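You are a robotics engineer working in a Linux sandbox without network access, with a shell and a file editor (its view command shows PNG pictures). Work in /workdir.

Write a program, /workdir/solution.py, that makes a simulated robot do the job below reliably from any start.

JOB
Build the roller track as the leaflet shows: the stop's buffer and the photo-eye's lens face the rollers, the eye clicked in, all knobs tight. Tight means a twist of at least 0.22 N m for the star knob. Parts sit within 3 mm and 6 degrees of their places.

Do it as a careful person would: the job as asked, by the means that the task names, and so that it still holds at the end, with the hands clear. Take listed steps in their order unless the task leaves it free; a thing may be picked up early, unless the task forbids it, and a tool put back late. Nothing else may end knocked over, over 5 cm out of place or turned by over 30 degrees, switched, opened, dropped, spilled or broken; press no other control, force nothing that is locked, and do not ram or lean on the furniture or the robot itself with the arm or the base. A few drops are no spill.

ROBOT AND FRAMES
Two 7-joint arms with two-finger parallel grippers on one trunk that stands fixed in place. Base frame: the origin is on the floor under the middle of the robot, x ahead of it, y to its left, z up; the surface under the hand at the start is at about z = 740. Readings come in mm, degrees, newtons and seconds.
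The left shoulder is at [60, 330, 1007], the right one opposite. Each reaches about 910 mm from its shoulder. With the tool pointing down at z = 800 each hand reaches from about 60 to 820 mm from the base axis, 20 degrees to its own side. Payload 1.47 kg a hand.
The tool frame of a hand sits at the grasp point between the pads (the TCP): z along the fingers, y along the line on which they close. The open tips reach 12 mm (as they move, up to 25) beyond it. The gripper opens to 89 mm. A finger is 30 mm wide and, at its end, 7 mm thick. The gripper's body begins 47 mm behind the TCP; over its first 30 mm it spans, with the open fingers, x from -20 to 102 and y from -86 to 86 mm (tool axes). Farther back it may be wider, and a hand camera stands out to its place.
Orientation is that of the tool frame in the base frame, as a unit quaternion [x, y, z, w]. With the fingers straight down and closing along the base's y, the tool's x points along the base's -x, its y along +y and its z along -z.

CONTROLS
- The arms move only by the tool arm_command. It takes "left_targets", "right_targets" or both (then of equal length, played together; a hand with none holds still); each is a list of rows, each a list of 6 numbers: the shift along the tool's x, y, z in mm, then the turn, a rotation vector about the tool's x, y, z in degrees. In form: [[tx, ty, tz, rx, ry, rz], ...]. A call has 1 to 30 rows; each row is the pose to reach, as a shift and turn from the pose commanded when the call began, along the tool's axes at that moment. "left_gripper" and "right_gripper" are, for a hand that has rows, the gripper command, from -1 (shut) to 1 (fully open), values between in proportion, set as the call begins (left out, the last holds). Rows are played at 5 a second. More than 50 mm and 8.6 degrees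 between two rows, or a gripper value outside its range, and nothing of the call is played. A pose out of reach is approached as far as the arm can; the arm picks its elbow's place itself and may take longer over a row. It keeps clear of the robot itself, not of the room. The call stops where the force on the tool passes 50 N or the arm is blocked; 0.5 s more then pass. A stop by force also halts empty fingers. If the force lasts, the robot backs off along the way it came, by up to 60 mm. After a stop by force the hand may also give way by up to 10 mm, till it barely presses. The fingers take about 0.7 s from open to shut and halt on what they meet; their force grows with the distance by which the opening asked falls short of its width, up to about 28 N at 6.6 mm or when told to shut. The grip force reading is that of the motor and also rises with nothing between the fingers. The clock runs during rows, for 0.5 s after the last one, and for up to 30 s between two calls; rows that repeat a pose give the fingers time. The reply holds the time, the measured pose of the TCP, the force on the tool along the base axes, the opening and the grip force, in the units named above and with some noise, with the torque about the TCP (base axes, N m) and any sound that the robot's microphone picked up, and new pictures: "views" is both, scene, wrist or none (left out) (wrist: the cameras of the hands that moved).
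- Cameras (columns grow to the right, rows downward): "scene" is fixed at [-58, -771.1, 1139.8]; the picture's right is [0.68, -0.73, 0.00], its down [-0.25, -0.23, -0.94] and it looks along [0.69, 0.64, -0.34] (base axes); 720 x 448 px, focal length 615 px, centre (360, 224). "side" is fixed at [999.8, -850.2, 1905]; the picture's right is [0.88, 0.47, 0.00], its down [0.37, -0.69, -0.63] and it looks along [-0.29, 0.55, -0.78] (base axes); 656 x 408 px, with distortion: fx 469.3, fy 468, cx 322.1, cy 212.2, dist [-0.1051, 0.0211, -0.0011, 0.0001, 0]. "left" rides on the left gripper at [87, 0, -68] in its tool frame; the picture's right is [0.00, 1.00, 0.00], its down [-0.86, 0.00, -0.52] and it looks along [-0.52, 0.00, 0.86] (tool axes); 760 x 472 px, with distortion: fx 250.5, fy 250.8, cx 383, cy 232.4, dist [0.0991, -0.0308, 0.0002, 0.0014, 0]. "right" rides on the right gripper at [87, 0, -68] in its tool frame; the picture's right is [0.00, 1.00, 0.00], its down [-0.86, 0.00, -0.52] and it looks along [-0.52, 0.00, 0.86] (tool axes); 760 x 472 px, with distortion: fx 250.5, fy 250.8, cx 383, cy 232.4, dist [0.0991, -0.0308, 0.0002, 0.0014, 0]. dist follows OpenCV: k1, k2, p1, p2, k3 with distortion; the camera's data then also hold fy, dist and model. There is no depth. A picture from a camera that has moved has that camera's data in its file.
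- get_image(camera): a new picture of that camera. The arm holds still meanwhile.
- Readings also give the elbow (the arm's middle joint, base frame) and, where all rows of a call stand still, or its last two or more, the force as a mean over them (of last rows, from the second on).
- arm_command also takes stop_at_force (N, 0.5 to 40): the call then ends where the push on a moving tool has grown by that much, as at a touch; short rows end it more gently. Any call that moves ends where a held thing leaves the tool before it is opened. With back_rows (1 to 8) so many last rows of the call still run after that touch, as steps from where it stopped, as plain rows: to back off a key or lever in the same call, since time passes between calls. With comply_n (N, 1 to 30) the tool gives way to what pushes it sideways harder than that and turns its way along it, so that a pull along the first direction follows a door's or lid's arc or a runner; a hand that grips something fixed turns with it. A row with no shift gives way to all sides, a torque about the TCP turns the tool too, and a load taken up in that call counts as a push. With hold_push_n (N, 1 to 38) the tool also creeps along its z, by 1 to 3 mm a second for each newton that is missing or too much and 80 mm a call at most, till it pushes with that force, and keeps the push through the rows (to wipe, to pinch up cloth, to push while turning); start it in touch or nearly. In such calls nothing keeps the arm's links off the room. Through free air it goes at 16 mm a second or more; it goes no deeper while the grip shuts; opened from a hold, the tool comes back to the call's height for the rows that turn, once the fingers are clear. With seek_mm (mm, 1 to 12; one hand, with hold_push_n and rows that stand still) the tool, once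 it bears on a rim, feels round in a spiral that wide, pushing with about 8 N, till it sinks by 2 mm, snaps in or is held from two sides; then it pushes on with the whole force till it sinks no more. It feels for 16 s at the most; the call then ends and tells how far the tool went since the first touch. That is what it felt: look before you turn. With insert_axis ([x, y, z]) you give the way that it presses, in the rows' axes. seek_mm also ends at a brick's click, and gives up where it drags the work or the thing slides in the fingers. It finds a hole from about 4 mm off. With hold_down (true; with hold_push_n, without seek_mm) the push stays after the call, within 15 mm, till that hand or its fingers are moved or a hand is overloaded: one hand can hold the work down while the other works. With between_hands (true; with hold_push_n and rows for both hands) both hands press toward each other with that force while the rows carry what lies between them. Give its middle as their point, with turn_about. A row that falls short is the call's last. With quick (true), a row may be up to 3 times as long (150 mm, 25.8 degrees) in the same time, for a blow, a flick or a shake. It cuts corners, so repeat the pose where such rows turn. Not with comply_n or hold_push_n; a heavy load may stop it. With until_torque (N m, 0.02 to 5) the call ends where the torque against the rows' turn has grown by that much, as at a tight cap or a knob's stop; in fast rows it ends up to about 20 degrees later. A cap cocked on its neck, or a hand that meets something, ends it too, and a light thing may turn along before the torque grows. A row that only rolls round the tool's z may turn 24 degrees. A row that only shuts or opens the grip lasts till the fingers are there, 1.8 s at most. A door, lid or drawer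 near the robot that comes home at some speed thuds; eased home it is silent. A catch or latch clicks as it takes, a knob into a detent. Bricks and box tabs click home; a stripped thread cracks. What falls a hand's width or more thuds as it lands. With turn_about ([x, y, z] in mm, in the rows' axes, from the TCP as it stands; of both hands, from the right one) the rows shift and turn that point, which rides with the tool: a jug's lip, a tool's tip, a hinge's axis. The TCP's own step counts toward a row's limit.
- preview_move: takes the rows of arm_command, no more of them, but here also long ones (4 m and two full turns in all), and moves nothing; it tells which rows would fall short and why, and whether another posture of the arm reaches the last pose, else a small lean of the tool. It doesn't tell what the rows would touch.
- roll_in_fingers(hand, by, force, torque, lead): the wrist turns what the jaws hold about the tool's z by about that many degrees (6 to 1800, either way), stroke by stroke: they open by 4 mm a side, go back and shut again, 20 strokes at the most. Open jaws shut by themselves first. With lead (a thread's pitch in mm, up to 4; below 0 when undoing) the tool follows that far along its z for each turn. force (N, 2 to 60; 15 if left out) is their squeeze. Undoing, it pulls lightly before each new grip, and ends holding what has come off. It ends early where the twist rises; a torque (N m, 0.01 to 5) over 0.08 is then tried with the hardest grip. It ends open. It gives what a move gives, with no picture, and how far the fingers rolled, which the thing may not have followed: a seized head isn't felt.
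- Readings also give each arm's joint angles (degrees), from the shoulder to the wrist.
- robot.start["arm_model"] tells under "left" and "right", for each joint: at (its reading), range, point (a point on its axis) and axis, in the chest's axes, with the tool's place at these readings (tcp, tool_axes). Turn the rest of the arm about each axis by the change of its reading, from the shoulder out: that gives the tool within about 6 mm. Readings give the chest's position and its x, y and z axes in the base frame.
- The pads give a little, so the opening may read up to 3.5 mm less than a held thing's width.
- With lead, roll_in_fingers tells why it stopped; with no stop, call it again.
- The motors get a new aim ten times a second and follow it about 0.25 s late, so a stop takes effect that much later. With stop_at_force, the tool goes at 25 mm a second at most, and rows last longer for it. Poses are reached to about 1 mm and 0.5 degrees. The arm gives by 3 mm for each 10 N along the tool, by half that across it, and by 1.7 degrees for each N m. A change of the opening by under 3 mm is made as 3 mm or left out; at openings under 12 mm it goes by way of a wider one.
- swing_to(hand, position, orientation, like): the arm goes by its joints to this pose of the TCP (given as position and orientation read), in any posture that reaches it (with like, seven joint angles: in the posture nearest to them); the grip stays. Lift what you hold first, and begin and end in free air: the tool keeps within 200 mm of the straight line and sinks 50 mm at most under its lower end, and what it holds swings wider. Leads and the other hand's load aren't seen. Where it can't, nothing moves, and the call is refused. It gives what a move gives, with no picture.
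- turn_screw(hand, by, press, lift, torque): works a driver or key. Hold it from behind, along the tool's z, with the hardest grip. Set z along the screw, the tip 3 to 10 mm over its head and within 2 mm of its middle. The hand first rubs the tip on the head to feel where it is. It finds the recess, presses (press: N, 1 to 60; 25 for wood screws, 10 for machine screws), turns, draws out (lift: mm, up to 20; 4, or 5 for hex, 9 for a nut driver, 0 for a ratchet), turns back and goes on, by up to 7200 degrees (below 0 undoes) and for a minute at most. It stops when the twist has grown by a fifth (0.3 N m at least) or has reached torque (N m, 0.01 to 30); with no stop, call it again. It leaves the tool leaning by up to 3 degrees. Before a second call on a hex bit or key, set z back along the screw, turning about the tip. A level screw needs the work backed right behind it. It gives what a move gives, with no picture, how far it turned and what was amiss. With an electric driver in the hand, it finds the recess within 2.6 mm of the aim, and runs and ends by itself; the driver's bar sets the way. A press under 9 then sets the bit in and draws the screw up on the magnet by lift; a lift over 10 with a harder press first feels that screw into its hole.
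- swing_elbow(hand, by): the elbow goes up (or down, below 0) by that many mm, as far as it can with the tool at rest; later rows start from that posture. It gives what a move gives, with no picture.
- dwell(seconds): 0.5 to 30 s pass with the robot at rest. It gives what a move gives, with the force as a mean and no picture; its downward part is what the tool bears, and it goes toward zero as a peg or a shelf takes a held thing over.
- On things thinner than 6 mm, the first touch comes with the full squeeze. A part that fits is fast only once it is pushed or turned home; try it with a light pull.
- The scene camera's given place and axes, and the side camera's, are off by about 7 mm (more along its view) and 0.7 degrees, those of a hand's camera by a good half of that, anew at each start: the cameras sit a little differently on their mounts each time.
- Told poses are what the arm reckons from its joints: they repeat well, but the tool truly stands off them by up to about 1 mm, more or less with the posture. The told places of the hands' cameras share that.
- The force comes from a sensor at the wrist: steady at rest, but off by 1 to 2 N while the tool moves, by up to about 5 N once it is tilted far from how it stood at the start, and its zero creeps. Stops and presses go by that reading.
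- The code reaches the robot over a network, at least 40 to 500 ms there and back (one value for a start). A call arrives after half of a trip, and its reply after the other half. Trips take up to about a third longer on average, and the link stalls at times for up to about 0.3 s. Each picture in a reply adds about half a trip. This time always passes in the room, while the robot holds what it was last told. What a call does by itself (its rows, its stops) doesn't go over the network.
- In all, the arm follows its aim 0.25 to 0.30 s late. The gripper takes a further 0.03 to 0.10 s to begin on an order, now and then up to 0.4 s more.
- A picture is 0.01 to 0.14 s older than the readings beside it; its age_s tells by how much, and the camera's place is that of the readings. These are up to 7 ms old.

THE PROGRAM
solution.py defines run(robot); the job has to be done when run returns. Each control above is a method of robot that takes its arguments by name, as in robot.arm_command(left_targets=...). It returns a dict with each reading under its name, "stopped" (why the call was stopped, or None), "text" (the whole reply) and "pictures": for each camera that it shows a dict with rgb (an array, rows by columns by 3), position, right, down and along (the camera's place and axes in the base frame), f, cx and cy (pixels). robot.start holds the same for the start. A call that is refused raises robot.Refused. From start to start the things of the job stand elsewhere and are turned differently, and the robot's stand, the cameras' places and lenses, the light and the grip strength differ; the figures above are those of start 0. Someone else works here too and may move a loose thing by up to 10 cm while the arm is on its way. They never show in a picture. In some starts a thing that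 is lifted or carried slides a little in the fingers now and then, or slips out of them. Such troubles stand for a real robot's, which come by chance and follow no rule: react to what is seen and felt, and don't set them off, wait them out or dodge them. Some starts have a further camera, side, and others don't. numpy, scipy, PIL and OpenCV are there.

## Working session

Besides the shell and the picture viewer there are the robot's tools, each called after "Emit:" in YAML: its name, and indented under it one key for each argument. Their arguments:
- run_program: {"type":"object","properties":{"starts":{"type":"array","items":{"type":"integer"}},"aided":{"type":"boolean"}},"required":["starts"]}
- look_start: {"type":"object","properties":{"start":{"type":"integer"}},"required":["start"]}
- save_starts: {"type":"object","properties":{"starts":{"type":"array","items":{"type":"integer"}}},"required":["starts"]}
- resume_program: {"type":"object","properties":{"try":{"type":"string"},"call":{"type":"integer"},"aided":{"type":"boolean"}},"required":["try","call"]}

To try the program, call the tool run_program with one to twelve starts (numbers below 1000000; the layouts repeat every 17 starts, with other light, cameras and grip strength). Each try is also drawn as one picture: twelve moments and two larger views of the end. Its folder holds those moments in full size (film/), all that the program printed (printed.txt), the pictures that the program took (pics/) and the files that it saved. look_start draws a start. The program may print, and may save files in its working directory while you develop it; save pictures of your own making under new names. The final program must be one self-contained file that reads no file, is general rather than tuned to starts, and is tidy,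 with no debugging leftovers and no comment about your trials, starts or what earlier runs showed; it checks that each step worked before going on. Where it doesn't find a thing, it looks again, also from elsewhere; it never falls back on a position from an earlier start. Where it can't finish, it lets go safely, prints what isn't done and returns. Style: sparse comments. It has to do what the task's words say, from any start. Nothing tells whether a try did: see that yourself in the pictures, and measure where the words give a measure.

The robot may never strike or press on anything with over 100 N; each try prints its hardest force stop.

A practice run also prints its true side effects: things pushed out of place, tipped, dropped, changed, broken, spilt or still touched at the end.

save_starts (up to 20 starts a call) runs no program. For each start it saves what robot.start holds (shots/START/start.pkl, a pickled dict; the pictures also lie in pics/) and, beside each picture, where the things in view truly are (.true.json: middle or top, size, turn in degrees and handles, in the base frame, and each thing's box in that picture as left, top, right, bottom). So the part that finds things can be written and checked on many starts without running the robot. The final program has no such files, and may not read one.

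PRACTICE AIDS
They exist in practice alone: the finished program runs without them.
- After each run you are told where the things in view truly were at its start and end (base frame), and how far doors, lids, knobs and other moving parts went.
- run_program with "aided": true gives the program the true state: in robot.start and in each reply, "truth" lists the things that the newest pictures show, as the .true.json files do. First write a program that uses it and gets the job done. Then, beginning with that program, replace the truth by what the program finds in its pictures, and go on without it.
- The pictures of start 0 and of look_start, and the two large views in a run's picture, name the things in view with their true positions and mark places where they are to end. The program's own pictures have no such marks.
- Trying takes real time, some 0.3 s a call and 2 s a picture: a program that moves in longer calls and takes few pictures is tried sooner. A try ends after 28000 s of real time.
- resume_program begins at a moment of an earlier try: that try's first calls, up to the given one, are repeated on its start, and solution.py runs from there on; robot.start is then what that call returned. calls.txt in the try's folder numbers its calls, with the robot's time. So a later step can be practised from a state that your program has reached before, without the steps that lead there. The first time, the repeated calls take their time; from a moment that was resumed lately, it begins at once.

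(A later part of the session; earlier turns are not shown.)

```bash
cd /workdir && cat src/d_arm.py src/e_plan.py
```

```text
# ---------------------------------------------------------------- arms

UPPER_ARM, FOREARM, WRIST = (293.0, 52.5), (342.5, 77.5), (247.0, 76.0)
FULL_OPEN = 88.7


class Arm:
    def __init__(self, robot, name):
        self.robot, self.name = robot, name
        self.side = 1 if name == "left" else -1
        self.signs = np.array([-self.side, 1] * 3 + [-self.side])
        self.shoulder = np.add(robot.start["chest position"], robot.start["arm_model"][name]["point"][0])
        self.mount, self.bench_tone = np.eye(4), np.array([0.31, -0.03, 4.7])
        self.read(robot.start)
        self.aim, self.readings, self.opening, self.idle_force = self.pose, 1, FULL_OPEN, self.force
        self.load, self.held, self.load_width, self.clicked = None, None, 0.0, False

    def read(self, reply):
        self.reply = reply
        self.pose = shift(reply[self.name + "_position"])
        self.pose[:3, :3] = Rotation.from_quat(reply[self.name + "_orientation"]).as_matrix()
        self.joints = np.array(reply[self.name + "_joint angles"]) * self.signs
        self.width = reply[self.name + "_gripper_width"]
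        self.force = np.array(reply.get(self.name + "_mean force", reply[self.name + "_force"]), float)
        self.torque = np.array(reply[self.name + "_wrist_torque"], float)

    def solve(self, poses):
        """Joint angles with the arm in the plane of the tool's axis, and the reach that is left."""
        axis = poses[..., :3, 2]
        flange = poses[..., :3, 3] - WRIST[0] * axis - self.shoulder
        out = unit(flange - dot(flange, axis)[..., None] * axis)
        wrist = flange - WRIST[1] * out
        upper, fore = np.hypot(*UPPER_ARM), np.hypot(*FOREARM)
        span = np.clip(norm(wrist), 100, upper + fore - 0.1)
        back = np.degrees(np.arccos((upper ** 2 + span ** 2 - fore ** 2) / (2 * upper * span))
                          + np.arctan2(UPPER_ARM[1], UPPER_ARM[0]))
        ahead = np.degrees(np.arccos((fore ** 2 + span ** 2 - upper ** 2) / (2 * fore * span))
                           + np.arctan2(FOREARM[1], FOREARM[0]))
        pitch = np.degrees(np.arctan2(norm(wrist[..., :2]), wrist[..., 2]))
        bend = np.degrees(np.arctan2(dot(wrist, out), dot(wrist, axis)))
        joints = [bearing(wrist), pitch - back, 0 * span, back + ahead, 0 * span, bend - ahead,
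                  angle_about(axis, out, poses[..., :3, 0])]
        return np.stack(joints, axis=-1), upper + fore - norm(wrist)

    def strain(self, poses):
        """How awkward the poses are for the arm; infinite where it cannot take them."""
        joints, spare = self.solve(poses)
        across = np.cross(Z, unit((poses[..., :3, 3] - self.shoulder) * [1, 1, 0]))
        sideways, roll = np.abs(dot(poses[..., :3, 2], across)), np.abs(joints[..., 6])
        fine = (spare > 4) & (joints[..., 3] < 168) & (sideways < 0.7) & (roll < 150)
        fine &= poses[..., 1, 3] * self.side > -230
        cost = (np.maximum(30 - spare, 0) / 12) ** 2 + (roll / 125) ** 4 + (sideways / 0.4) ** 2
        return np.where(fine, cost + (np.maximum(20 - joints[..., 5], 0) / 30) ** 2, np.inf)

    def in_reach(self, pose):
        """The pose, drawn toward the shoulder as far as needed."""
        inward = unit((self.shoulder - pose[:3, 3]) * [1, 1, 0])
        while self.solve(pose)[1] < 4 and dot(self.shoulder - pose[:3, 3], inward) > 300:
            pose = shift(3 * inward) @ pose
        return pose

    def hull(self):
        """Points on the hand and its load, in the tool's frame."""
        points = hand_points(round(self.width / 10) * 10, 3)
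        return np.vstack(points + ((apply(self.held, self.load.kind.cloud),) if self.load else ()))

    def send(self, rows, **options):
        options[self.name + "_gripper"] = float(np.clip(2 * self.opening / FULL_OPEN - 1, -1, 1))
        options[self.name + "_targets"] = np.round(rows, 3).tolist()
        try:
            self.read(self.robot.arm_command(**options))
        except self.robot.Refused as refusal:
            log("  refused", refusal)  # dev
            raise Setback("a move was refused")
        self.clicked |= "snap" in self.reply["text"] or "click" in self.reply["text"]
        for l in self.reply["text"].split("\n"):  # dev
            if "heard" in l or "out of reach" in l or "clear" in l: log("  text", l[:150])  # dev
        return self.reply["stopped"]

    def expect(self, pose=None):
        """Keeps track of the commanded pose, which stops and short reaches reset unseen."""
        if pose is None or "out of reach" in self.reply["text"] and norm((pose - self.pose)[:3, 3]) > 2:
            self.aim, self.readings = self.pose, 1
        elif norm(self.force - self.idle_force) > 4:
            self.aim = pose
        else:
            self.readings = min(self.readings + 1, 6) if norm((pose - self.pose)[:3, 3]) < 2.5 else 1
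            self.aim = blend(pose, self.pose, 1 / self.readings)

    def follow(self, poses, **options):
        """Plays the poses as rows; tells whether all were played."""
        for first in range(0, len(poses), 30):
            batch = poses[first:first + 30]
            steps = [inv(self.aim) @ pose for pose in batch]
            if self.send([np.r_[step[:3, 3], rotvec_of(step)] for step in steps], **options):
                self.expect()
                log("  stop", self.name, self.reply["stopped"][:110], self.pose[:3, 3], self.force)  # dev
                return False
            self.expect(batch[-1])
        return True

    def line(self, start, goal, step):
        count = int(max(norm((goal - start)[:3, 3]) / step, norm(rotvec_of(inv(start) @ goal)) / 8)) + 1
        return [blend(start, goal, (i + 1) / count) for i in range(count)]

    def move(self, goal, step=40, rest=1, **options):
        return self.follow(self.line(self.aim, goal, step) + [goal] * rest, **options)

    def confirm(self, goal, tolerance):
        if norm((goal - self.pose)[:3, 3]) > tolerance:
            raise Setback("the hand did not get there")

    def grip(self, opening, rows=2):
        self.opening = opening
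        self.follow([self.aim] * rows)

    def lower(self, goal, force, slow_at=()):
        """Goes down until it meets that force, slowly near the given heights over the goal."""
        start, poses = self.aim, []
        total = height = max(norm((goal - start)[:3, 3]), 0.1)
        while height > 0:
            height -= 1.5 if any(-3 < height - h < 6 for h in slow_at) else 4.5
            poses.append(blend(goal, start, max(height, 0) / total))
        free = self.follow(poses, stop_at_force=force)
        if free and norm((self.aim - self.pose)[:3, 3]) > 2:
            self.ease()
        return free

    def lift(self, height):
        """Goes up slowly; tells whether the load came along without resisting."""
        return self.lower(self.in_reach(raised(self.aim, height)), 14)

    def ease(self):
        """Takes back the push with which the hand bears on something."""
        self.move(self.pose, 5)

    def look(self):
        self.follow([self.aim], views="wrist")
        self.idle_force = self.force
        snapshot("look")  # dev
        return View(self, self.reply["pictures"][self.name])

    def sweep(self, start, goal):
        """A straight way that turns the hand the way round that its last joint allows."""
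        (lean0, yaw0), (lean1, yaw1) = lean_and_yaw(start), lean_and_yaw(goal)
        here, there = self.solve(np.array([start, goal]))[0]
        expected = (there - here) @ [1, 0, 0, 0, 0, 0, -1]
        yaw = expected + wrap(yaw1 - yaw0 - expected)
        travel = (goal - start)[:3, 3]
        count = int(max(norm(travel) / 38, (abs(yaw) + norm(lean1 - lean0)) / 8)) + 1
        return [shift(start[:3, 3] + travel * s) @ turn(lean0 + (lean1 - lean0) * s)
                @ turn(Z * (yaw0 + yaw * s)) @ DOWN for s in np.linspace(0, 1, count + 1)[1:]]

    def swing(self, goal):
        """Goes to a pose in free air and takes the elbow-up posture there."""
        with suppress(self.robot.Refused):
            self.read(self.robot.swing_to(
                hand=self.name, position=goal[:3, 3].tolist(),
                orientation=Rotation.from_matrix(goal[:3, :3]).as_quat().tolist(),
                like=(self.solve(goal)[0] * self.signs).tolist()))
            self.expect()

    def raise_elbow(self):
        """Rows let the elbow drift sideways, which would bring a joint to its end."""
        if abs(self.joints[2]) > 30:
            log("  elbow", self.name, self.joints.round())  # dev
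            with suppress(self.robot.Refused):
                self.read(self.robot.swing_elbow(hand=self.name, by=300))
                self.expect(self.aim)
        if abs(self.joints[2]) > 65:
            log("  elbow flipped", self.name, self.joints.round())  # dev
            high = self.in_reach(raised(self.aim, max(1040 - self.aim[2, 3], 0)))
            if self.move(high):
                self.swing(high)

    def home(self):
        return tool_pose([370, 400 * self.side, 1000], 180, 15)


# ---------------------------------------------------------------- room to move

GRID, GRID_CORNER, GRID_SHAPE = 2.0, np.array([0.0, -900.0]), (900, 650)
HAND_BOXES = (((-24, -52, -100), (24, 52, -46)), ((-38, -54, -150), (38, 54, -100)), ((-48, -48, -290), (48, 48, -150)),
              ((-63, -20, -133), (-30, 20, -88)), ((30, -7, -140), (90, 7, -90)), ((70, -17, -104), (112, 17, -62)))
FINGER_STEPS = ((15, 7, 0, 11), (15, 12.5, 11, 38), (14, 21, 38, 50), (14, 33, 50, 62), (8, 50, 62, 95))
LEAST_PLAY, HOVER, REGRASP_COST = 3.5, 60.0, 7.0

Move = namedtuple("Move", "cost body arm grasp source target final")


def skin(low, high, step):
    axes = [np.linspace(a, b, int((abs(b - a) - 0.1) / step) + 2) for a, b in zip(low, high)]
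    points = np.array(list(product(*axes)))
    return points[((points == low) | (points == high)).any(1)]


@lru_cache(None)
def hand_points(width, play):
    """Points on the fingers, open by that much on each side of the width, and on the rest of the hand."""
    tip, inner = tip_length(width), width / 2
    steps = [skin((-half, side * inner, tip - high), (half, side * (inner + play + thick), tip - low), 7.6 + low / 7)
             for half, thick, low, high in FINGER_STEPS for side in (-1, 1)]
    return np.vstack(steps[:4]), np.vstack(steps[4:] + [skin(*box, 17 if box[0][2] > -200 else 32) for box in HAND_BOXES])


class Relief:
    """The heights of the things on the bench, widened by 0, 2, 6 and 12 mm."""

    def __init__(self, bodies):
        self.heights = np.zeros(GRID_SHAPE, np.float32)
        solids = [apply(body.pose, solid) for body in bodies for solid in body.kind.shape.solids]
        for solid in sorted(solids, key=lambda points: points[:, 2].max()):
            paint(self.heights, (solid[:, :2] - GRID_CORNER) / GRID, float(solid[:, 2].max() - BENCH))
        self.layers = cv2.merge([grown(self.heights, radius) for radius in (0, 1, 3, 6)])

    def gaps(self, poses, points):
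        """For each pose and widening, the least height of the points over the things."""
        gaps = [np.zeros((0, 4))]
        for first in range(0, len(poses), 300):
            rows = np.float32(shift(-GRID_CORNER, -BENCH) @ poses[first:first + 300])
            x, y, z = (rows[:, i] @ np.float32(np.c_[points, np.ones(len(points))].T) for i in range(3))
            under = cv2.remap(self.layers, x / GRID, y / GRID, cv2.INTER_NEAREST)
            gaps.append(np.stack([(z - under[..., i]).min(1) for i in range(4)], axis=1))
        return np.vstack(gaps)

    def crowding(self, tools, width, play=LEAST_PLAY):
        """How tight it is for the hand at these poses; infinite where it would touch something."""
        fingers, bulk = (self.gaps(tools, points) for points in hand_points(width, play))
        cost = (fingers < [3, 1.5, 1.5, 1.5]) @ [1, 5, 1.5, 0.3] + (bulk < [0, 0, 3, 10]) @ [0, 0, 6, 1.5]
        return np.where((fingers[:, 0] > 1.5) & (bulk[:, 1] > 2), cost, np.inf)


def grasp_options(arms, kind, pose, relief, rise, most=12):
    """For each arm and grasp of the part at this pose: the cost, and the twin of the pose to use."""
    tools = pose @ kind.twins @ kind.grasps[:, None]
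    steep = tools[..., 2, 2] < -0.48
    costs = np.full((len(arms),) + steep.shape, np.inf)
    for arm, cost in zip(arms, costs):
        strain = np.maximum(arm.strain(tools[steep]), arm.strain(raised(tools[steep], rise)))
        cost[steep] = strain + (tools[steep][:, 2, 1] / 0.3) ** 2
        cost[cost > np.sort(cost, axis=1)[:, :most][:, -1:]] = np.inf
    for width in np.unique(kind.widths):
        chosen = np.isfinite(costs).any(0) & (kind.widths == width)[:, None]
        costs[:, chosen] += relief.crowding(tools[chosen], width)
    return costs.min(2).ravel(), costs.argmin(2).ravel()


def free_places(arms, kind, rests, relief, bench):
    """Poses in which the part can be put down on the bench for a new grasp."""
    blocked = np.ones(GRID_SHAPE, np.uint8)
    paint(blocked, (bench[:, :2] - GRID_CORNER) / GRID, 0)
    from_edge = cv2.distanceTransform(1 - blocked, cv2.DIST_L2, 3) * GRID
    room = cv2.distanceTransform((relief.heights == 0).astype(np.uint8), cv2.DIST_L2, 3) * GRID
    spots = np.array(list(product(range(280, 780, 15), range(-540, 541, 15))), float)
    distances = np.array([norm(spots - arm.shoulder[:2]) for arm in arms])
    merit = (np.minimum(sample(room, (spots - GRID_CORNER) / GRID)[0], 80)
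             - 0.15 * np.clip(distances.max(0) - 620, 0, 250) - 0.4 * np.maximum(distances.min(0) - 600, 0))
    spots, places = spots[np.argsort(-merit)], []
    for rest in rests:
        upright = kind.axis is not None and abs(rest[2, :3] @ kind.axis) > 0.99
        for yaw in [0] if upright else range(0, 360, 45):
            footprint = apply(turn(Z * yaw) @ rest, kind.cloud)[:, :2]
            cells = (spots[:, None] + footprint - GRID_CORNER) / GRID
            free = spots[(sample(room, cells).min(1) > 14) & (sample(from_edge, cells).min(1) > 12)]
            for _ in range(16 if upright else 8):
                if len(free):
                    places.append(shift(free[0], 0) @ turn(Z * yaw) @ rest)
                    free = free[norm(free - free[0]) > 75]
    return places


def plan_move(arms, body, goals, relief, places=(), later=None, skew=0):
    """The first move of the cheapest way to one of the goals, with new grasps at the given places.

    With the relief of a later time, the part is only put aside for then. With a skew, the
    closing fingers turn it by that angle."""
    kind, count = body.kind, len(body.kind.grasps)
    handling = (kind.costs + body.wariness).ravel() + REGRASP_COST
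    skewed = about(body.middle(), turn(Z * skew)) @ body.pose
    start, start_twins = grasp_options(arms, kind, skewed, relief, HOVER)
    ends = [grasp_options(arms, kind, goal, later or relief, kind.entry + 12) for goal in goals]
    ends += [grasp_options(arms, kind, place, later or relief, HOVER, 4) for place in places]
    costs, twins = map(np.array, zip(*ends))
    to_go = np.r_[np.zeros(len(goals)), np.full(len(places), np.inf)]
    for _ in range(3):
        to_go = np.minimum(to_go, (costs + handling + (costs + to_go[:, None]).min(0)).min(1))
    totals = start + handling + costs + to_go[:, None]
    totals[:len(goals)] += np.inf if later or skew else 0
    end, choice = np.unravel_index(totals.argmin(), totals.shape)
    return Move(totals[end, choice], body, arms[choice // count], choice % count,
                inv(body.pose) @ skewed @ kind.twins[start_twins[choice]],
                [*goals, *places][end] @ kind.twins[twins[end, choice]], end < len(goals))
```

```bash
cd /workdir && sed -n 1,370p src/f_job.py
```

```text
# ---------------------------------------------------------------- the job

FRAME_SLACK, ASKEW_SLACK = [3, 3, 0.4, 0.06, 0.06, 1.5], [8, 8, 8, 8, 8, 10]
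STOP_TORQUE, PROOF_TORQUE, PITCH, KNOB_WIDTH = 0.36, 0.3, 1.25, 37.3
TRIES = 10
SEARCH_OFFSETS = ((0, 0, 0), (0, 0, 0), (0.9, 0, 0), (-0.9, 0, 0), (0, 0.9, 0), (0, -0.9, 0), (0, 0, 0.5), (0, 0, -0.5),
                  (1.3, 1.3, 0), (-1.3, -1.3, 0), (1.3, -1.3, 0), (-1.3, 1.3, 0))


class Unfinished(Exception):
    """The job cannot be finished."""


def cheapest(moves):
    return min(moves, key=lambda move: move.cost)


class Job:
    def __init__(self, robot):
        self.arms = [Arm(robot, name) for name in ("left", "right")]
        self.bodies, self.frame, self.bench = [], None, None
        self.working, self.move, self.step = None, None, 0

    def loose(self, *kinds):
        return [body for body in self.bodies if body.kind in kinds and body.seat is None]

    def missing(self, kind):
        return kind.count - sum(body.kind is kind for body in self.bodies)

    def others(self, body):
        return [other for other in self.bodies if other is not body]

    def relief(self, without=None):
        return Relief(self.others(without))

    # ------------------------------------------------------------ getting about

    def route(self, arm, goal):
        """A way to the goal that keeps the hand and its load clear of everything."""
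        relief, points, margin = self.relief(arm.load), arm.hull(), 24 if arm.load else 12
        best, best_gap = None, -np.inf
        for inward, height in product((0, 70, 140, 220), range(800, 1085, 25)):
            corners = []
            for pose in (arm.aim, goal):
                pull = inward * unit((arm.shoulder - pose[:3, 3]) * [1, 1, 0]) * (pose[0, 3] > 560)
                corners.append(arm.in_reach(shift(pull + Z * max(height - pose[2, 3], 0)) @ pose))
            across = [arm.in_reach(pose) for pose in arm.sweep(*corners)]
            fine = np.array([blend(a, b, s) for a, b in zip(corners[:1] + across, across) for s in (0.3, 0.65, 1)])
            slopes = np.array([blend(a, b, s) for a, b in zip((arm.aim, goal), corners) for s in np.arange(1, 9) / 8])
            floor = relief.gaps(np.array([arm.aim, goal]), points)[:, 0].min()
            gap = min(relief.gaps(fine, points)[:, 3].min() - margin,
                      (fine[:, 2] @ np.c_[points, np.ones(len(points))].T).min() - BENCH - 48,
                      relief.gaps(slopes, points)[:, 0].min() - min(floor, 5) + 1)
            if gap > best_gap:
                best_gap, best = gap, [pose for a, b in zip(corners[:1] + across, across) for pose in arm.line(a, b, 45)]
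                if norm((corners[0] - arm.aim)[:3, 3]) > 2:
                    best = arm.line(arm.aim, corners[0], 35) + corners[:1] + best
                if norm((corners[1] - goal)[:3, 3]) > 2:
                    best = best + corners[1:] + arm.line(corners[1], goal, 25)
            if gap > 0:
                break
        log("  route", arm.name, goal[:3, 3], "inward", inward, "height", height, "gap", best_gap, len(best))  # dev
        if best_gap < -3 - margin:
            raise Setback("there is no clear way")
        return best + [goal]

    def travel(self, arm, goal, opening=FULL_OPEN):
        if self.working not in (None, arm):
            self.park(self.working)
        self.working = arm
        if not arm.load:
            arm.opening = opening
        arm.raise_elbow()
        arrived = arm.follow(self.route(arm, goal))
        self.check_load(arm)
        if not arrived:
            raise Setback("the hand was stopped on its way")
        arm.confirm(goal, 15)

    def park(self, arm):
        self.travel(arm, arm.home())
        if abs(arm.joints[2]) > 15:
            arm.swing(arm.home())

    def check_load(self, arm):
        if arm.load:
            arm.load.pose = arm.pose @ arm.held
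            if abs(arm.width - arm.load_width) > 4:
                raise Setback(f"the {arm.load.kind.name} slipped out")

    # ------------------------------------------------------------ looking

    def overview(self, arm, extra=False):
        side = arm.side
        if extra:
            return [tool_pose([260, 480 * side, 930], 180, 5), tool_pose([480, 560 * side, 920], 180 + 30 * side, 25),
                    tool_pose([720, 480 * side, 900], 180, 35), tool_pose([330, 150 * side, 930], 180 - 60 * side, 10)]
        return [tool_pose([500, 400 * side, 950], 180, 25), tool_pose([650, 400 * side, 950], 180, 33),
                tool_pose([470, 130 * side, 960], 180 - 20 * side, 25)]

    def frame_view(self, arm, place):
        x, y, side = place[0], place[1], arm.side
        return [tool_pose([x - 40, y + 60 * side, 940], 90 * side, 10),
                tool_pose([x - 40, y + 120 * side, 940], -90 * side, 10),
                tool_pose([x, y + 40 * side, 930], 180 - 25 * side, 25),
                tool_pose([x + 50, y + 100 * side, 915], 180 - 25 * side, 30)]

    def tour(self, arm, poses):
        """Pictures from those of the poses that the hand can get to."""
        views, relief = [], self.relief(arm.load)
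        points = arm.hull() if arm.load else np.vstack(hand_points(FULL_OPEN, 3))
        for pose in map(arm.in_reach, poses):
            with suppress(Setback):
                gap = relief.gaps(pose[None], points)[0, 3]
                self.travel(arm, arm.in_reach(raised(pose, max(12 - gap, 0))))
                views.append(arm.look())
        return views

    def survey(self):
        views = []
        for arm in self.arms:
            arm.swing(arm.home())
            views.append(arm.look())
        for arm in self.arms:
            views += self.tour(arm, self.overview(arm))
            places = [pose[:3, 3] for pose in frame_hunches(views)] or [(500, 0)]
            views += self.tour(arm, self.frame_view(arm, places[0]))
        for arm in self.arms[::-1]:
            if not self.find_frame(views):
                views += self.tour(arm, self.overview(arm, True))
        if not self.find_frame(views):
            raise Unfinished("the track frame was not found")
        x, y = self.frame.pose[:2, 3]
        behind = (np.array([x + 100, y - 400]), np.array([x + 600, y + 400]))
        self.bodies += find(LEAFLET, views, self.bodies, None, 1, behind)
        self.bodies += find(RACK, views, self.bodies, None, 1)
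        self.find_parts(views)
        for arm in self.arms[::-1]:
            if any(self.missing(kind) for kind in PARTS):
                views += self.tour(arm, self.overview(arm, True))
                self.find_parts(views)
        for body in self.loose(*PARTS):
            body.oriented = body.oriented or orient(body, views, self.bodies)
            refit(body, nearest_views(views, body.middle()) or views, self.bodies, resting_slack(body.kind))
        for body in self.bodies: log("have", body.kind.name, body.middle(), bearing(body.pose[:, 0]))  # dev

    def find_frame(self, views):
        guesses = [] if self.frame else [Body(FRAME, pose) for pose in frame_hunches(views)]
        guesses.sort(key=lambda body: -fit(body, views, [], resting_slack(), (20, 14, 10, 7)))
        for frame in guesses:
            score = calibrate(frame, views, [], (14, 10, 7, 4, 2.5, 2))
            log("frame", score, frame.pose[:3, 3], bearing(frame.pose[:, 0]))  # dev
            if score > 0.62:
                self.frame, self.bodies = frame, [frame]
                break
            for view in views:
                view.arm.mount = np.eye(4)
                view.place(10)
        return self.frame is not None

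    def find_parts(self, views):
        self.bench = bench_outline(views)
        for kind in PARTS:
            if self.missing(kind):
                usual = kind.rests[:2 if kind in (STEEL, RUBBER) else 1]
                self.bodies += find(kind, views, self.bodies, self.bench, self.missing(kind), rests=usual)

    def locate(self, body, views):
        """Brings a loose part's pose up to date; gives how well it fits the pictures."""
        before, others = body.pose, self.others(body)
        score = refit(body, views, others, resting_slack())
        if score < 0.3:
            body.pose = before
        for rival in find(body.kind, views, others, self.bench, 1, around(body.middle(), 130)) if score < 0.62 else ():
            better = refit(rival, views, others, resting_slack())
            log("  rival", body.kind.name, score, better, rival.middle() - body.middle())  # dev
            if better > max(score + 0.08, 0.5):
                body.pose, body.oriented, score = rival.pose, rival.oriented, better
        return score

    def inspect(self, place):
        """Looks at a place from three sides and locates the loose parts that lie there."""
        arm = min(self.arms, key=lambda arm: norm(arm.shoulder - place))
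        ahead = shift(place[:2], 0) @ turn(Z * bearing(place - arm.shoulder))
        views = self.tour(arm, [ahead @ tool_pose([-50 - abs(yaw) / 3, -1.3 * yaw, 895], 180 + yaw, 22)
                                for yaw in (-50, 0, 50)])
        for body in self.loose(*PARTS):
            near = nearest_views(views, body.middle())
            if near and norm(apply(body.pose, body.kind.cloud)[:, :2] - place[:2]).min() < 140:
                before = body.middle()  # dev
                self.locate(body, near)
                log("  inspected", body.kind.name, body.middle(), body.middle() - before)  # dev
        return views

    def search(self, kind, near=None):
        """Looks for a missing part, first near the given place and then all over the bench."""
        def spotted(views, area=WORK_AREA):
            found = views and (find(kind, views, self.bodies, self.bench, self.missing(kind), area)
                               or find(kind, views, self.bodies, self.bench, 1, area, slack=ASKEW_SLACK))
            log("search", kind.name, [(body.middle(), rotvec_of(body.pose).round()) for body in found])  # dev
            for body in found:
                self.bodies.append(body)
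                body.oriented = body.oriented or orient(body, views, self.bodies)
            return found

        if near is not None and spotted(self.inspect(near), around(near, 260)):
            return
        for arm in sorted(self.arms, key=lambda arm: arm is not self.working):
            for poses in (self.overview(arm), self.frame_view(arm, self.frame.pose[:3, 3]), self.overview(arm, True)):
                if spotted(self.tour(arm, poses)):
                    return

    def look_for(self, body):
        self.bodies.remove(body)
        self.search(body.kind, body.middle())

    def place_frame(self, pose):
        self.frame.pose = levelled(pose)
        for body in self.bodies:
            if body.seat is not None:
                body.pose = self.frame.pose @ body.seat

    def find_frame_again(self):
        arm, before = self.working, self.frame.pose
        views = self.tour(arm, [tool_pose(before[:3, 3] + [-60, 60 * arm.side, 250], 180 + yaw, 20) for yaw in (-40, 0, 40)])
        trials = [(0.5, before)]
        for pose in [before] + frame_hunches(views, around(before[:3, 3], 330)) if views else ():
            for reaches in ((20, 14), (10, 7), (4, 2.5, 2)):
                self.place_frame(pose)
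                score, pose = fit(self.frame, views, self.bodies, resting_slack(), reaches), self.frame.pose
            trials.append((score, pose))
        score, pose = max(trials, key=lambda trial: trial[0])
        log("frame again", score, (inv(before) @ pose)[:3, 3], rotvec_of(inv(before) @ pose))  # dev
        self.place_frame(pose)

    def track_frame(self, view):
        """Refines the frame's place, and gives it as this view shows it."""
        before = self.frame.pose
        if len(view.visible_edges(self.frame, self.bodies)[0]) < 40:
            return before
        score = fit(self.frame, [view], self.bodies, FRAME_SLACK, (8, 4, 2.5, 2))
        log("  frame", score, (inv(before) @ self.frame.pose)[:3, 3], rotvec_of(inv(before) @ self.frame.pose))  # dev
        if score < 0.45:
            self.frame.pose = before
            self.find_frame_again()
            raise Setback("the frame was not where it had been")
        seen = self.frame.pose
        self.place_frame(seen)
        return seen

    def is_reversed(self, body, view):
        """Tells whether the part's marks show it the other way round than it was taken to be."""
        before = body.pose
        if body.kind is EYE and orient(body, [view], self.bodies):
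            body.oriented = True
        else:
            body.pose = before
        return norm(rotvec_of(inv(before) @ body.pose)) > 90

    def measure_load(self, arm):
        """Finds how the part sits between the fingers; gives the picture."""
        view = arm.look()
        self.check_load(arm)
        body = arm.load
        score = fit_in_hand(body, view, apply(arm.pose, Z * (tip_length(arm.load_width) - 6)))
        log("  load", score, body.middle() - apply(arm.pose @ arm.held, body.kind.middle), rotvec_of(inv(arm.pose) @ body.pose @ inv(arm.held)))  # dev
        if score < 0.45:
            body.pose = arm.pose @ arm.held
        backward = score > 0.45 and self.is_reversed(body, view)
        arm.held = inv(arm.pose) @ body.pose
        if backward:
            raise Setback(f"the {body.kind.name} is held the wrong way round")
        return view

    def identify(self, body):
        """Looks at a part from its corners until it is known which way round it lies."""
        views, relief = [], self.relief()
        for yaw in bearing(body.pose[:, 1]) + np.array([45, 225, 135, 315, 0, 180, 90, 270]):
            options = [(arm, shift(body.middle()) @ turn(Z * yaw) @ tool_pose([back, 0, height], 0, lean))
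                       for arm in self.arms for back, height, lean in
                       ((0, 70, 0), (0, 70, -15), (30, 90, 0), (-60, 90, -15), (-170, 80, 60))]
            costs = [arm.strain(pose) + relief.crowding(pose[None], FULL_OPEN, 10)[0] for arm, pose in options]
            arm, pose = options[np.argmin(costs)]
            new = self.tour(arm, [pose]) if np.isfinite(min(costs)) else []
            views += new
            if new and self.locate(body, views) < 0.4:
                self.look_for(body)
                raise Setback(f"the {body.kind.name} was not where it had been")
            if new and orient(body, views, self.bodies):
                body.oriented = True
                return

    # ------------------------------------------------------------ handling

    def widest_play(self, body, tool, width):
        relief = self.relief(body)
        least = relief.crowding(tool[None], width)[0]
        for play in (14, 9, 6):
            if width + 2 * play < FULL_OPEN and relief.crowding(tool[None], width, play)[0] <= least + 0.5 < np.inf:
                return play
        return LEAST_PLAY

    def pick(self, move):
        arm, body, kind = move.arm, move.body, move.body.kind
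        grasp, width = kind.grasps[move.grasp], kind.widths[move.grasp]
        planned, self.move = body.pose @ move.source @ grasp, move
        self.travel(arm, raised(planned, HOVER))
        view = arm.look()
        score = self.locate(body, [view])
        if score > 0.45:
            self.is_reversed(body, view)
        tool = body.pose @ move.source @ grasp
        log("  seen", kind.name, score, (tool - planned)[:3, 3], rotvec_of(tool @ inv(planned)))  # dev
        if score < 0.3 or norm((tool - planned)[:3, 3]) > 12 or norm(rotvec_of(inv(planned) @ tool)) > 10:
            self.move = None
            if score < 0.3:
                self.look_for(body)
            raise Setback(f"the {kind.name} was not where it had been")
        arm.opening = width + 2 * self.widest_play(body, tool, width)
        arm.move(raised(tool, 40), rest=2)
        if not arm.lower(tool, 7):
            raise Setback("the fingers met something")
        arm.confirm(tool, 3.5)
        before = body.pose
        score = self.locate(body, [arm.look()])
        log("  close", score, (body.pose - before)[:3, 3], rotvec_of(body.pose @ inv(before)))  # dev
        if score > 0.5 and norm(body.middle() - apply(before, kind.middle)) > 12:
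            raise Setback(f"the {kind.name} is no longer between the fingers")
        body.pose = before
        arm.grip(0, 3)
        log("  gripped", arm.width, (arm.pose - tool)[:3, 3], arm.force)  # dev
        if abs(arm.width - width + 1) > 3:
            raise Setback(f"the fingers missed the {kind.name}")
        arm.load, arm.held, arm.load_width = body, inv(grasp), width
        on_frame = apply(body.pose, kind.cloud)[:, 2].min() > BENCH + 20
        free = arm.lift(kind.entry + 10 if on_frame else 15)
        mischief(self, arm)  # dev
        self.check_load(arm)
        if not free:
            self.let_go(arm)
            raise Setback(f"the {kind.name} is stuck")

    def let_go(self, arm):
        body, closing = arm.load, arm.pose[:3, 1]
        body.pose = arm.pose @ arm.held
        arm.load = None
        arm.grip(arm.load_width + 2 * min(6, self.widest_play(body, arm.pose, arm.load_width)))
        arm.move(arm.in_reach(shift(45 * unit(Z - closing * closing[2])) @ arm.aim), 15, 0)

    def put_down(self, arm, place):
        self.travel(arm, raised(place @ inv(arm.held), HOVER))
        self.measure_load(arm)
        tool = place @ inv(arm.held)
        arm.move(raised(tool, 45))
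        arm.lower(raised(tool, -12), 4, (12,))
        self.check_load(arm)
        log("  put down", (arm.pose - tool)[:3, 3], arm.force)  # dev
        if arm.pose[2, 3] - tool[2, 3] > 8:
            self.measure_load(arm)
            if arm.load.middle()[2] > apply(place, arm.load.kind.middle)[2] + 8:
                raise Setback("the place is not free")
        body = arm.load
        self.let_go(arm)
        body.pose = shift(body.middle()[:2] - apply(place, body.kind.middle)[:2], 0) @ place

    def set_aside(self, arm):
        """Puts the load on a free place that the present grasp allows."""
        body, relief = arm.load, self.relief(arm.load)
        places = np.array([place @ twin for place in self.staging_places(body, relief, True)
                           for twin in (EYE.flips if body.kind is EYE else body.kind.twins)]).reshape(-1, 4, 4)
```

```bash
cd /workdir && sed -n 370,720p src/f_job.py; cat dev/build.py; cat dev/head.py
```

```text
                           for twin in (EYE.flips if body.kind is EYE else body.kind.twins)]).reshape(-1, 4, 4)
        tools = places @ inv(arm.held)
        costs = np.maximum(arm.strain(tools), arm.strain(raised(tools, HOVER))) + (tools[:, 2, 1] / 0.15) ** 2
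        costs += 6 * (1 + tools[:, 2, 2]) + 5 * (np.abs(places[:, 2, 2]) < 0.9)
        costs += 9 * (norm(tools[:, :2, 3] - arm.pose[:2, 3]) < 30)
        best = np.argsort(costs)[:300]
        costs = costs[best] + relief.crowding(tools[best], arm.load_width)
        if not np.isfinite(costs).any():
            raise Setback(f"there is no place for the {body.kind.name}")
        self.put_down(arm, places[best[costs.argmin()]])

    def line_up(self, arm, seat):
        """Brings the load over its seat; gives the tool's pose for seating it."""
        name, entry = arm.load.kind.name, arm.load.kind.entry
        tool = self.frame.pose @ seat @ inv(arm.held)
        heights = [entry + 12] * 3
        if norm((tool - arm.aim)[:2, 3]) > 25:
            over_studs = STUD_TOP + 15 - apply(seat, arm.load.kind.cloud)[:, 2].min()
            choices = np.linspace(max(over_studs, entry + 32), entry + 20, 6)
            heights[:0] = [height for height in choices if np.isfinite(arm.strain(raised(tool, height)))][:1]
        for height in heights:
            planned = tool
            if norm((planned - arm.aim)[:2, 3]) > 25:
                self.travel(arm, raised(planned, height))
            else:
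                arm.move(raised(planned, height), 15)
            tool = self.track_frame(self.measure_load(arm)) @ seat @ inv(arm.held)
            moved, turned = norm((tool - planned)[:3, 3]), norm(rotvec_of(inv(tool) @ planned))
            if moved > 4 or turned > 4:
                room = self.relief(arm.load).crowding(raised(tool, 3)[None], arm.load_width, 1)[0]
                if turned > 20 or not np.isfinite(room + arm.strain(raised(tool, entry + 6))):
                    raise Setback(f"the {name} has slid too far in the fingers")
            elif height == heights[-1]:
                break
        arm.move(raised(tool, entry + 6), 15)
        self.check_load(arm)
        arm.confirm(raised(tool, entry + 6), 3.5)
        log("  above", inv(self.frame.pose)[:3, :3] @ (arm.pose - tool)[:3, 3], rotvec_of(arm.pose @ inv(tool)))  # dev
        return tool

    def click_in(self, arm):
        """Pushes down ever harder until the load is heard to snap in."""
        touch = arm.aim
        for depth in range(10, 50, 4):
            if arm.clicked or (arm.force - arm.idle_force)[2] > 36:
                break
            arm.move(raised(touch, -depth), 4, 3)
            log("  pushed", depth, arm.pose[2, 3] - touch[2, 3], arm.force, arm.clicked)  # dev
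        arm.ease()
        return arm.clicked

    def insert(self, arm, seat):
        body, kind = arm.load, arm.load.kind
        for x, y, yaw in SEARCH_OFFSETS:
            tool, arm.clicked = self.line_up(arm, shift(x, y, 0) @ seat @ turn(seat[2, :3] * yaw)), False
            arm.lower(raised(tool, -6), 6, (kind.entry + 6, 6))
            left = arm.pose[2, 3] - tool[2, 3]
            log("  lowered", (x, y, yaw), "left", left, "of", kind.entry, inv(self.frame.pose)[:3, :3] @ (arm.pose - tool)[:3, 3], arm.force, arm.torque)  # dev
            self.check_load(arm)
            if left > kind.caught and abs(left - kind.entry) > 3:
                self.measure_load(arm)
                left = body.middle()[2] - apply(self.frame.pose @ seat, kind.middle)[2]
            if left < kind.caught and (kind is not EYE or self.click_in(arm)):
                return
            self.check_load(arm)
            if not arm.lift(max(kind.entry + 8 - left, 8)):
                break
        raise Setback(f"the {kind.name} does not go in")

    def sits(self, arm, body, seat):
        """Looks for the part at its seat and over it; gives how well it was seen, and whether it is seated."""
        for rise in (0, 40):
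            if rise:
                arm.move(arm.in_reach(raised(arm.aim, rise)))
            view = arm.look()
            goal, trials = self.track_frame(view) @ seat, []
            for height in (0, 0.5 * body.kind.entry, body.kind.entry):
                if not trials or trials[0][0] < 0.62:
                    body.pose = raised(goal, height)
                    score = refit(body, [view], self.bodies, [3, 3, 3, 2, 2, 12 if body.kind is KNOB else 2])
                    trials.append((score - 0.1 * (height > 0), body.pose))
            score, body.pose = max(trials, key=lambda trial: trial[0])
            off, askew = norm(body.middle() - apply(goal, body.kind.middle)), norm(rotvec_of(inv(goal) @ body.pose))
            log("  verify", body.kind.name, score, body.middle() - apply(goal, body.kind.middle), rotvec_of(inv(goal) @ body.pose))  # dev
            if score > 0.42 and off < 3 and askew < 5:
                return score, True
        return score, False

    def mount(self, move, seat):
        arm, body = move.arm, move.body
        self.insert(arm, inv(self.frame.pose) @ move.target)
        self.let_go(arm)
        body.step, body.seat = self.step, seat
        score, seated = self.sits(arm, body, seat)
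        if seated or body.kind is EYE:
            body.pose = self.frame.pose @ seat
            return
        body.step = body.seat = self.move = None
        if score < 0.42:
            self.look_for(body)
        raise Setback(f"the {body.kind.name} does not sit right")

    # ------------------------------------------------------------ knobs

    def best_stroke(self, knob):
        """The arm, grasp, first yaw and angle with which the knob is turned quickest."""
        relief, yaws, strokes = self.relief(knob), np.arange(0, -360, -4), []
        for arm, lean in product(self.arms, (0, 8, 15, 22, 30)):
            grasp = tool_pose((0, 0, 22), 0, lean) @ shift(0, 0, 8 - tip_length(KNOB_WIDTH))
            tools = np.array([shift(knob.pose[:3, 3]) @ turn(Z * yaw) @ grasp for yaw in yaws])
            fine = np.isfinite(arm.strain(raised(tools, 25)) + relief.crowding(raised(tools, -7), KNOB_WIDTH, 5))
            for first in np.nonzero(fine & ~np.roll(fine, 1))[0]:
                angle = 4 * np.roll(fine, -first).argmin() - 8
                pace = angle / (5 + abs(angle) / (20 if lean else 60)) * (1 + 0.1 * (arm is self.working))
                strokes += [(pace, arm, grasp, yaws[first] - 2, angle)] * int(angle > 20)
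        if not strokes:
            raise Setback("the star knob is out of reach")
        return max(strokes, key=lambda stroke: stroke[0])[1:]

    def holds_twist(self, arm, grasp):
        """Grips the knob anew and twists it slowly; tells whether it bears the proof torque."""
        def twist():
            return (arm.torque - np.cross((arm.pose @ inv(grasp) - arm.pose)[:3, 3], arm.force) / 1000)[2]

        arm.grip(KNOB_WIDTH + 10, 3)
        idle = twist()
        arm.grip(0, 3)
        for _ in range(12):
            arm.move(arm.aim @ inv(grasp) @ turn(-2 * Z) @ grasp, rest=2)
            log("  twist", twist() - idle, arm.force, arm.torque)  # dev
            if twist() - idle > PROOF_TORQUE:
                return True
        return False

    def tighten(self, knob):
        arm, grasp, yaw, angle = self.best_stroke(knob)
        log("  strokes", arm.name, lean_and_yaw(grasp)[0], yaw, angle)  # dev
        quick = 23.5 if grasp[2, 2] < -0.999 else 8

        def start():
            return shift(knob.pose[:3, 3]) @ turn(Z * yaw) @ grasp

        def turned(pose, a, b, step):
            count = int(np.ceil(abs(b - a) / step))
            return [pose @ inv(grasp) @ turn(-Z * t) @ grasp for t in np.linspace(a, b, count + 1)[1:]]

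        def turned_since(pose):
            return (20 - bearing((grasp @ inv(pose) @ arm.pose @ inv(grasp))[:, 0])) % 360 - 20

        self.travel(arm, raised(start(), 35), KNOB_WIDTH + 14)
        self.track_frame(arm.look())
        arm.move(raised(start(), 25))
        if not arm.lower(start(), 7):
            raise Setback("the fingers met something")
        for _ in range(int(3600 / angle) + 2):
            arm.confirm(start(), 4)
            arm.grip(0)
            if arm.width < 20:
                knob.step = knob.seat = None
            if abs(arm.width - KNOB_WIDTH) > 3.5:
                raise Setback("the fingers missed the star knob")
            arm.move(raised(arm.aim, -1.2), rest=0)
            first = arm.aim
            fast = np.clip((knob.seat[2, 3] - KNOB_TIGHT - 1) / PITCH * 360, 0, angle)
            stopped = not arm.follow(turned(first, 0, fast, quick) + turned(first, fast, angle, 8), until_torque=STOP_TORQUE)
            tight = stopped and self.holds_twist(arm, grasp)
            reached = turned_since(first)
            log("  turned", reached, knob.seat[2, 3] - reached / 360 * PITCH, arm.width, arm.force, arm.torque, tight)  # dev
            arm.grip(KNOB_WIDTH + 10, 1)
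            knob.seat = shift(knob.seat[:2, 3], max(KNOB_TIGHT, knob.seat[2, 3] - reached / 360 * PITCH))
            knob.pose = self.frame.pose @ knob.seat
            if tight:
                arm.move(arm.in_reach(raised(arm.aim, 40)), 15, 0)
                home = shift(knob.seat[:2, 3], KNOB_TIGHT)
                if knob.seat[2, 3] < KNOB_TIGHT + 1 or self.sits(arm, knob, home)[1]:
                    knob.seat, knob.pose = home, self.frame.pose @ home
                    return
                raise Setback("the star knob binds above its seat")
            arm.follow(turned(arm.aim, 0, -reached, quick) + [start()])
        raise Setback("the star knob does not get tight")

    # ------------------------------------------------------------ steps

    def staging_places(self, body, relief, every_rest=False):
        kind = body.kind
        rests = kind.rests if every_rest else [kind.resting(np.eye(4))]
        if body.pose[2, 2] < 0.9 and kind is EYE:
            rests = rests + [kind.resting(body.pose)]
        return free_places(self.arms, kind, rests, relief, self.bench)

    def choose_move(self, kind, goal):
        reliefs = {body: self.relief(body) for body in self.loose(kind)}
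        best = cheapest(plan_move(self.arms, body, [goal], relief) for body, relief in reliefs.items())
        for every_rest, skews in ((False, [0]), (True, [0, 15, -15, 28, -28] if kind is EYE else [0])):
            for (body, relief), skew in product(reliefs.items(), skews):
                if best.cost > (1000 if every_rest else 2 * REGRASP_COST + 4):
                    places = self.staging_places(body, relief, every_rest)
                    best = cheapest([best, plan_move(self.arms, body, [goal], relief, places, skew=skew)])
        return best

    def shift_to(self, body, rest):
        """Moves a loose part to any other free place, where it is let go in the given pose."""
        places = free_places(self.arms, body.kind, [rest], self.relief(), self.bench)
        move = places and plan_move(self.arms, body, places, self.relief(body))
        if not move or not np.isfinite(move.cost):
            return False
        log("shift", body.kind.name, move.arm.name, move.cost, move.target[:3, 3])  # dev
        self.pick(move)
        self.put_down(move.arm, move.target)
        return True

    def free_up(self, kind):
        """Tips over a part that lies the wrong way up, or else clears a neighbour away from it."""
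        for body in self.loose(kind):
            usual = (body.pose @ kind.twins)[:, 2, 2].max() > 0.9
            if kind.brink is not None and not usual and self.shift_to(body, kind.brink):
                return self.look_for(body)
        pairs = [(cdist(apply(body.pose, kind.cloud), apply(other.pose, other.kind.cloud)).min(), other)
                 for body in self.loose(kind) for other in self.loose(*PARTS) if other is not body]
        for distance, other in sorted(pairs, key=lambda pair: pair[0]):
            if distance < 50 and self.shift_to(other, other.kind.resting(other.pose)):
                return
        body = self.loose(kind)[0]
        self.look_for(body)
        raise Setback(f"the {kind.name} cannot be gripped")

    def make_room(self):
        """Puts aside the parts that could no longer be gripped once this step is done."""
        kind, seat = STEPS[self.step]
        coming = Body(kind, self.frame.pose @ seat)
        for later_kind, later_seat in dict(STEPS[self.step + 1:]).items():
            for body in self.loose(later_kind):
                now, later = self.relief(body), Relief(self.others(body) + [coming])
                costs = [(grasp_options(self.arms, later_kind, body.pose, relief, HOVER)[0]
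                          + np.tile(later_kind.costs, 2)).min() for relief in (now, later)]
                if costs[1] > costs[0] + REGRASP_COST:
                    move = plan_move(self.arms, body, [self.frame.pose @ later_seat], now,
                                     self.staging_places(body, later), later)
                    log("aside", later_kind.name, costs, move.cost, move.target[:3, 3])  # dev
                    if np.isfinite(move.cost):
                        self.pick(move)
                        self.put_down(move.arm, move.target)

    def advance(self, kind, seat):
        """Makes one move toward mounting a part."""
        if not self.loose(kind):
            self.search(kind)
        if not self.loose(kind):
            raise Setback(f"no {kind.name} was found")
        for body in self.loose(kind):
            if not body.oriented:
                self.identify(body)
        move = self.choose_move(kind, self.frame.pose @ seat)
        log("move", kind.name, seat[:3, 3], move.arm.name, "cost", move.cost, "from", move.body.middle(), "to", move.target[:3, 3], "lean", norm(lean_and_yaw(move.target @ kind.grasps[move.grasp])[0]))  # dev
        if not np.isfinite(move.cost):
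            self.free_up(kind)
        elif move.final and not move.body.oriented:
            self.shift_to(move.body, kind.resting(move.body.pose))
        else:
            self.pick(move)
            self.mount(move, seat) if move.final else self.put_down(move.arm, move.target)
        self.move = None

    def do_step(self):
        kind, seat = STEPS[self.step]
        if kind is STOP:
            self.make_room()
        for _ in range(6):
            mounted = [body for body in self.bodies if body.step == self.step]
            if mounted:
                return self.tighten(mounted[0]) if kind is KNOB else None
            self.advance(kind, seat)
        raise Setback(f"the {kind.name} cannot be brought to its seat")

    def empty_hand(self):
        """Puts down what the working hand holds and lifts it clear; gives a part that it has lost."""
        arm = self.working
        body = arm.load
        if body:
            arm.grip(0, 3)
            body.pose = arm.pose @ arm.held
            if abs(arm.width - arm.load_width) < 4:
                return self.set_aside(arm) if arm.lift(body.kind.entry + 10) else self.let_go(arm)
            arm.load = None
        arm.grip(min(arm.width + 8 * (arm.opening == 0), FULL_OPEN))
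        arm.move(arm.in_reach(raised(arm.aim, 50)), 15, 0)
        return body

    def recover(self):
        move, self.move = self.move, None
        held = self.working.load
        if move:
            grasps = move.body.kind.grasps
            alike = np.einsum("gij,ij->g", grasps[:, :3, :3], grasps[move.grasp, :3, :3]) > 2.99
            move.body.wariness[self.arms.index(move.arm)] += 1 + 2 * alike
        lost = self.empty_hand()
        if lost:
            self.look_for(lost)
        elif move and not held and move.body in self.loose(*PARTS):
            self.look_for(move.body) if move.body.wariness.max() > 3 else self.inspect(move.body.middle())

    def build(self):
        first = resume(self)  # dev
        if first is None:  # dev
          self.survey()
        while self.step < len(STEPS):
            snapshot("step")  # dev
            for attempt in range(TRIES):
                try:
                    if attempt:
                        self.recover()
                    self.do_step()
                    break
                except Setback as setback:
                    trouble = setback
                    log("SETBACK", setback); print(self.step, setback)  # dev
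            else:
                raise Unfinished(trouble)
            self.step += 1

    def retire(self):
        """Leaves the hands empty and clear of the work."""
        arm = self.working
        for _ in range(3):
            with suppress(Setback):
                if self.step < len(STEPS):
                    self.empty_hand()
                return self.park(arm)
        with suppress(Setback):
            if arm.load:
                arm.lower(raised(arm.aim, BENCH - arm.aim[2, 3]), 4)
                self.let_go(arm)
            arm.move(arm.in_reach(raised(arm.aim, max(1000 - arm.aim[2, 3], 0))))


def run(robot):
    job = Job(robot)
    JOB[:] = [job]  # dev
    try:
        job.build()
    except (Unfinished, Setback) as trouble:
        print(f"Stopped, as {trouble}. Not done:", ", ".join(kind.name for kind, _ in STEPS[job.step:]))
    if job.working:
        job.retire()
import sys,glob,re
mode=sys.argv[1]; extra=sys.argv[2:]
src=''.join(open(f).read() for f in sorted(glob.glob('/workdir/src/*.py')))
if mode=='final':
    src='\n'.join(l for l in src.split('\n') if not l.endswith('# dev'))
    src=src.replace(' as refusal:',':').replace('          self.survey()','        self.survey()')
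    open('/workdir/solution.py','w').write(src.rstrip()+'\n')
else:
    src=open('/workdir/dev/head.py').read()+src+''.join(open(f).read() for f in extra)
    open('/workdir/dev/sol.py','w').write(src)
    if mode=='dev': open('/workdir/solution.py','w').write(src+open('/workdir/dev/tail.py').read())
import numpy as np
np.set_printoptions(precision=2, suppress=True, linewidth=220)
LOG = []
def log(*a):
    s = ' '.join(f'{x:.2f}' if isinstance(x, (float, np.floating)) else str(x) for x in a)
    for f in LOG: f(s)
JOB = []
def state_of(j):
    return dict(bodies=[(b.kind.name, b.pose, b.seat, b.oriented, b.step) for b in j.bodies], outline=j.bench, step=getattr(j, 'step', None), working=j.working and j.working.name,
                arms=[{k: (j.bodies.index(v) if k == 'load' and v in j.bodies else None if k == 'load' else v) for k, v in vars(a).items() if k not in ('robot', 'reply')} for a in j.arms])
def restore(j, st):
    KN = {k.name: k for k in (FRAME, RACK, LEAFLET) + PARTS}
    j.bodies = []
    for n, P, seat, o, *k in st['bodies']:
        b = Body(KN[n], P); b.seat, b.oriented, b.step = seat, o, (k or [None])[0]; j.bodies.append(b)
    j.step = st['step'] or 0
    j.frame = j.bodies[0] if j.bodies else None; j.bench = st["outline"] if st["outline"] is None or st["outline"].shape[1] == 3 else np.c_[st["outline"], np.full(len(st["outline"]), 740.)]
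    for a, d in zip(j.arms, st['arms']):
        vars(a).update(d); a.load = None if d['load'] is None else j.bodies[d['load']]
    j.working = {a.name: a for a in j.arms}.get(st['working'])
def snapshot(tag):
    import pickle
    if JOB and hasattr(JOB[0].arms[0].robot, 'n'):
        with open('state.pkl', 'ab') as f: pickle.dump((JOB[0].arms[0].robot.n, tag, state_of(JOB[0])), f)
def states(run):
    import pickle
    out = []
    with open(run + '/state.pkl', 'rb') as f:
        while True:
            try: out.append(pickle.load(f))
            except Exception: return out
def resume(j):
    import os
    if j.arms[0].robot.start.get('time', 0) < 1: return None
    here = np.array(j.arms[0].robot.start['left_position'] + j.arms[0].robot.start['right_position'])
    for line in open('/workdir/dev/resume.txt'):
        run, n = line.split()
        st = [s for k, t, s in states('/workdir/runs/' + run) if k == int(n) and t == 'step'][0]
        if np.abs(np.r_[st['arms'][0]['pose'][:3, 3], st['arms'][1]['pose'][:3, 3]] - here).max() < 3:
            restore(j, st); return st['step']


def mischief(job, arm): pass
```

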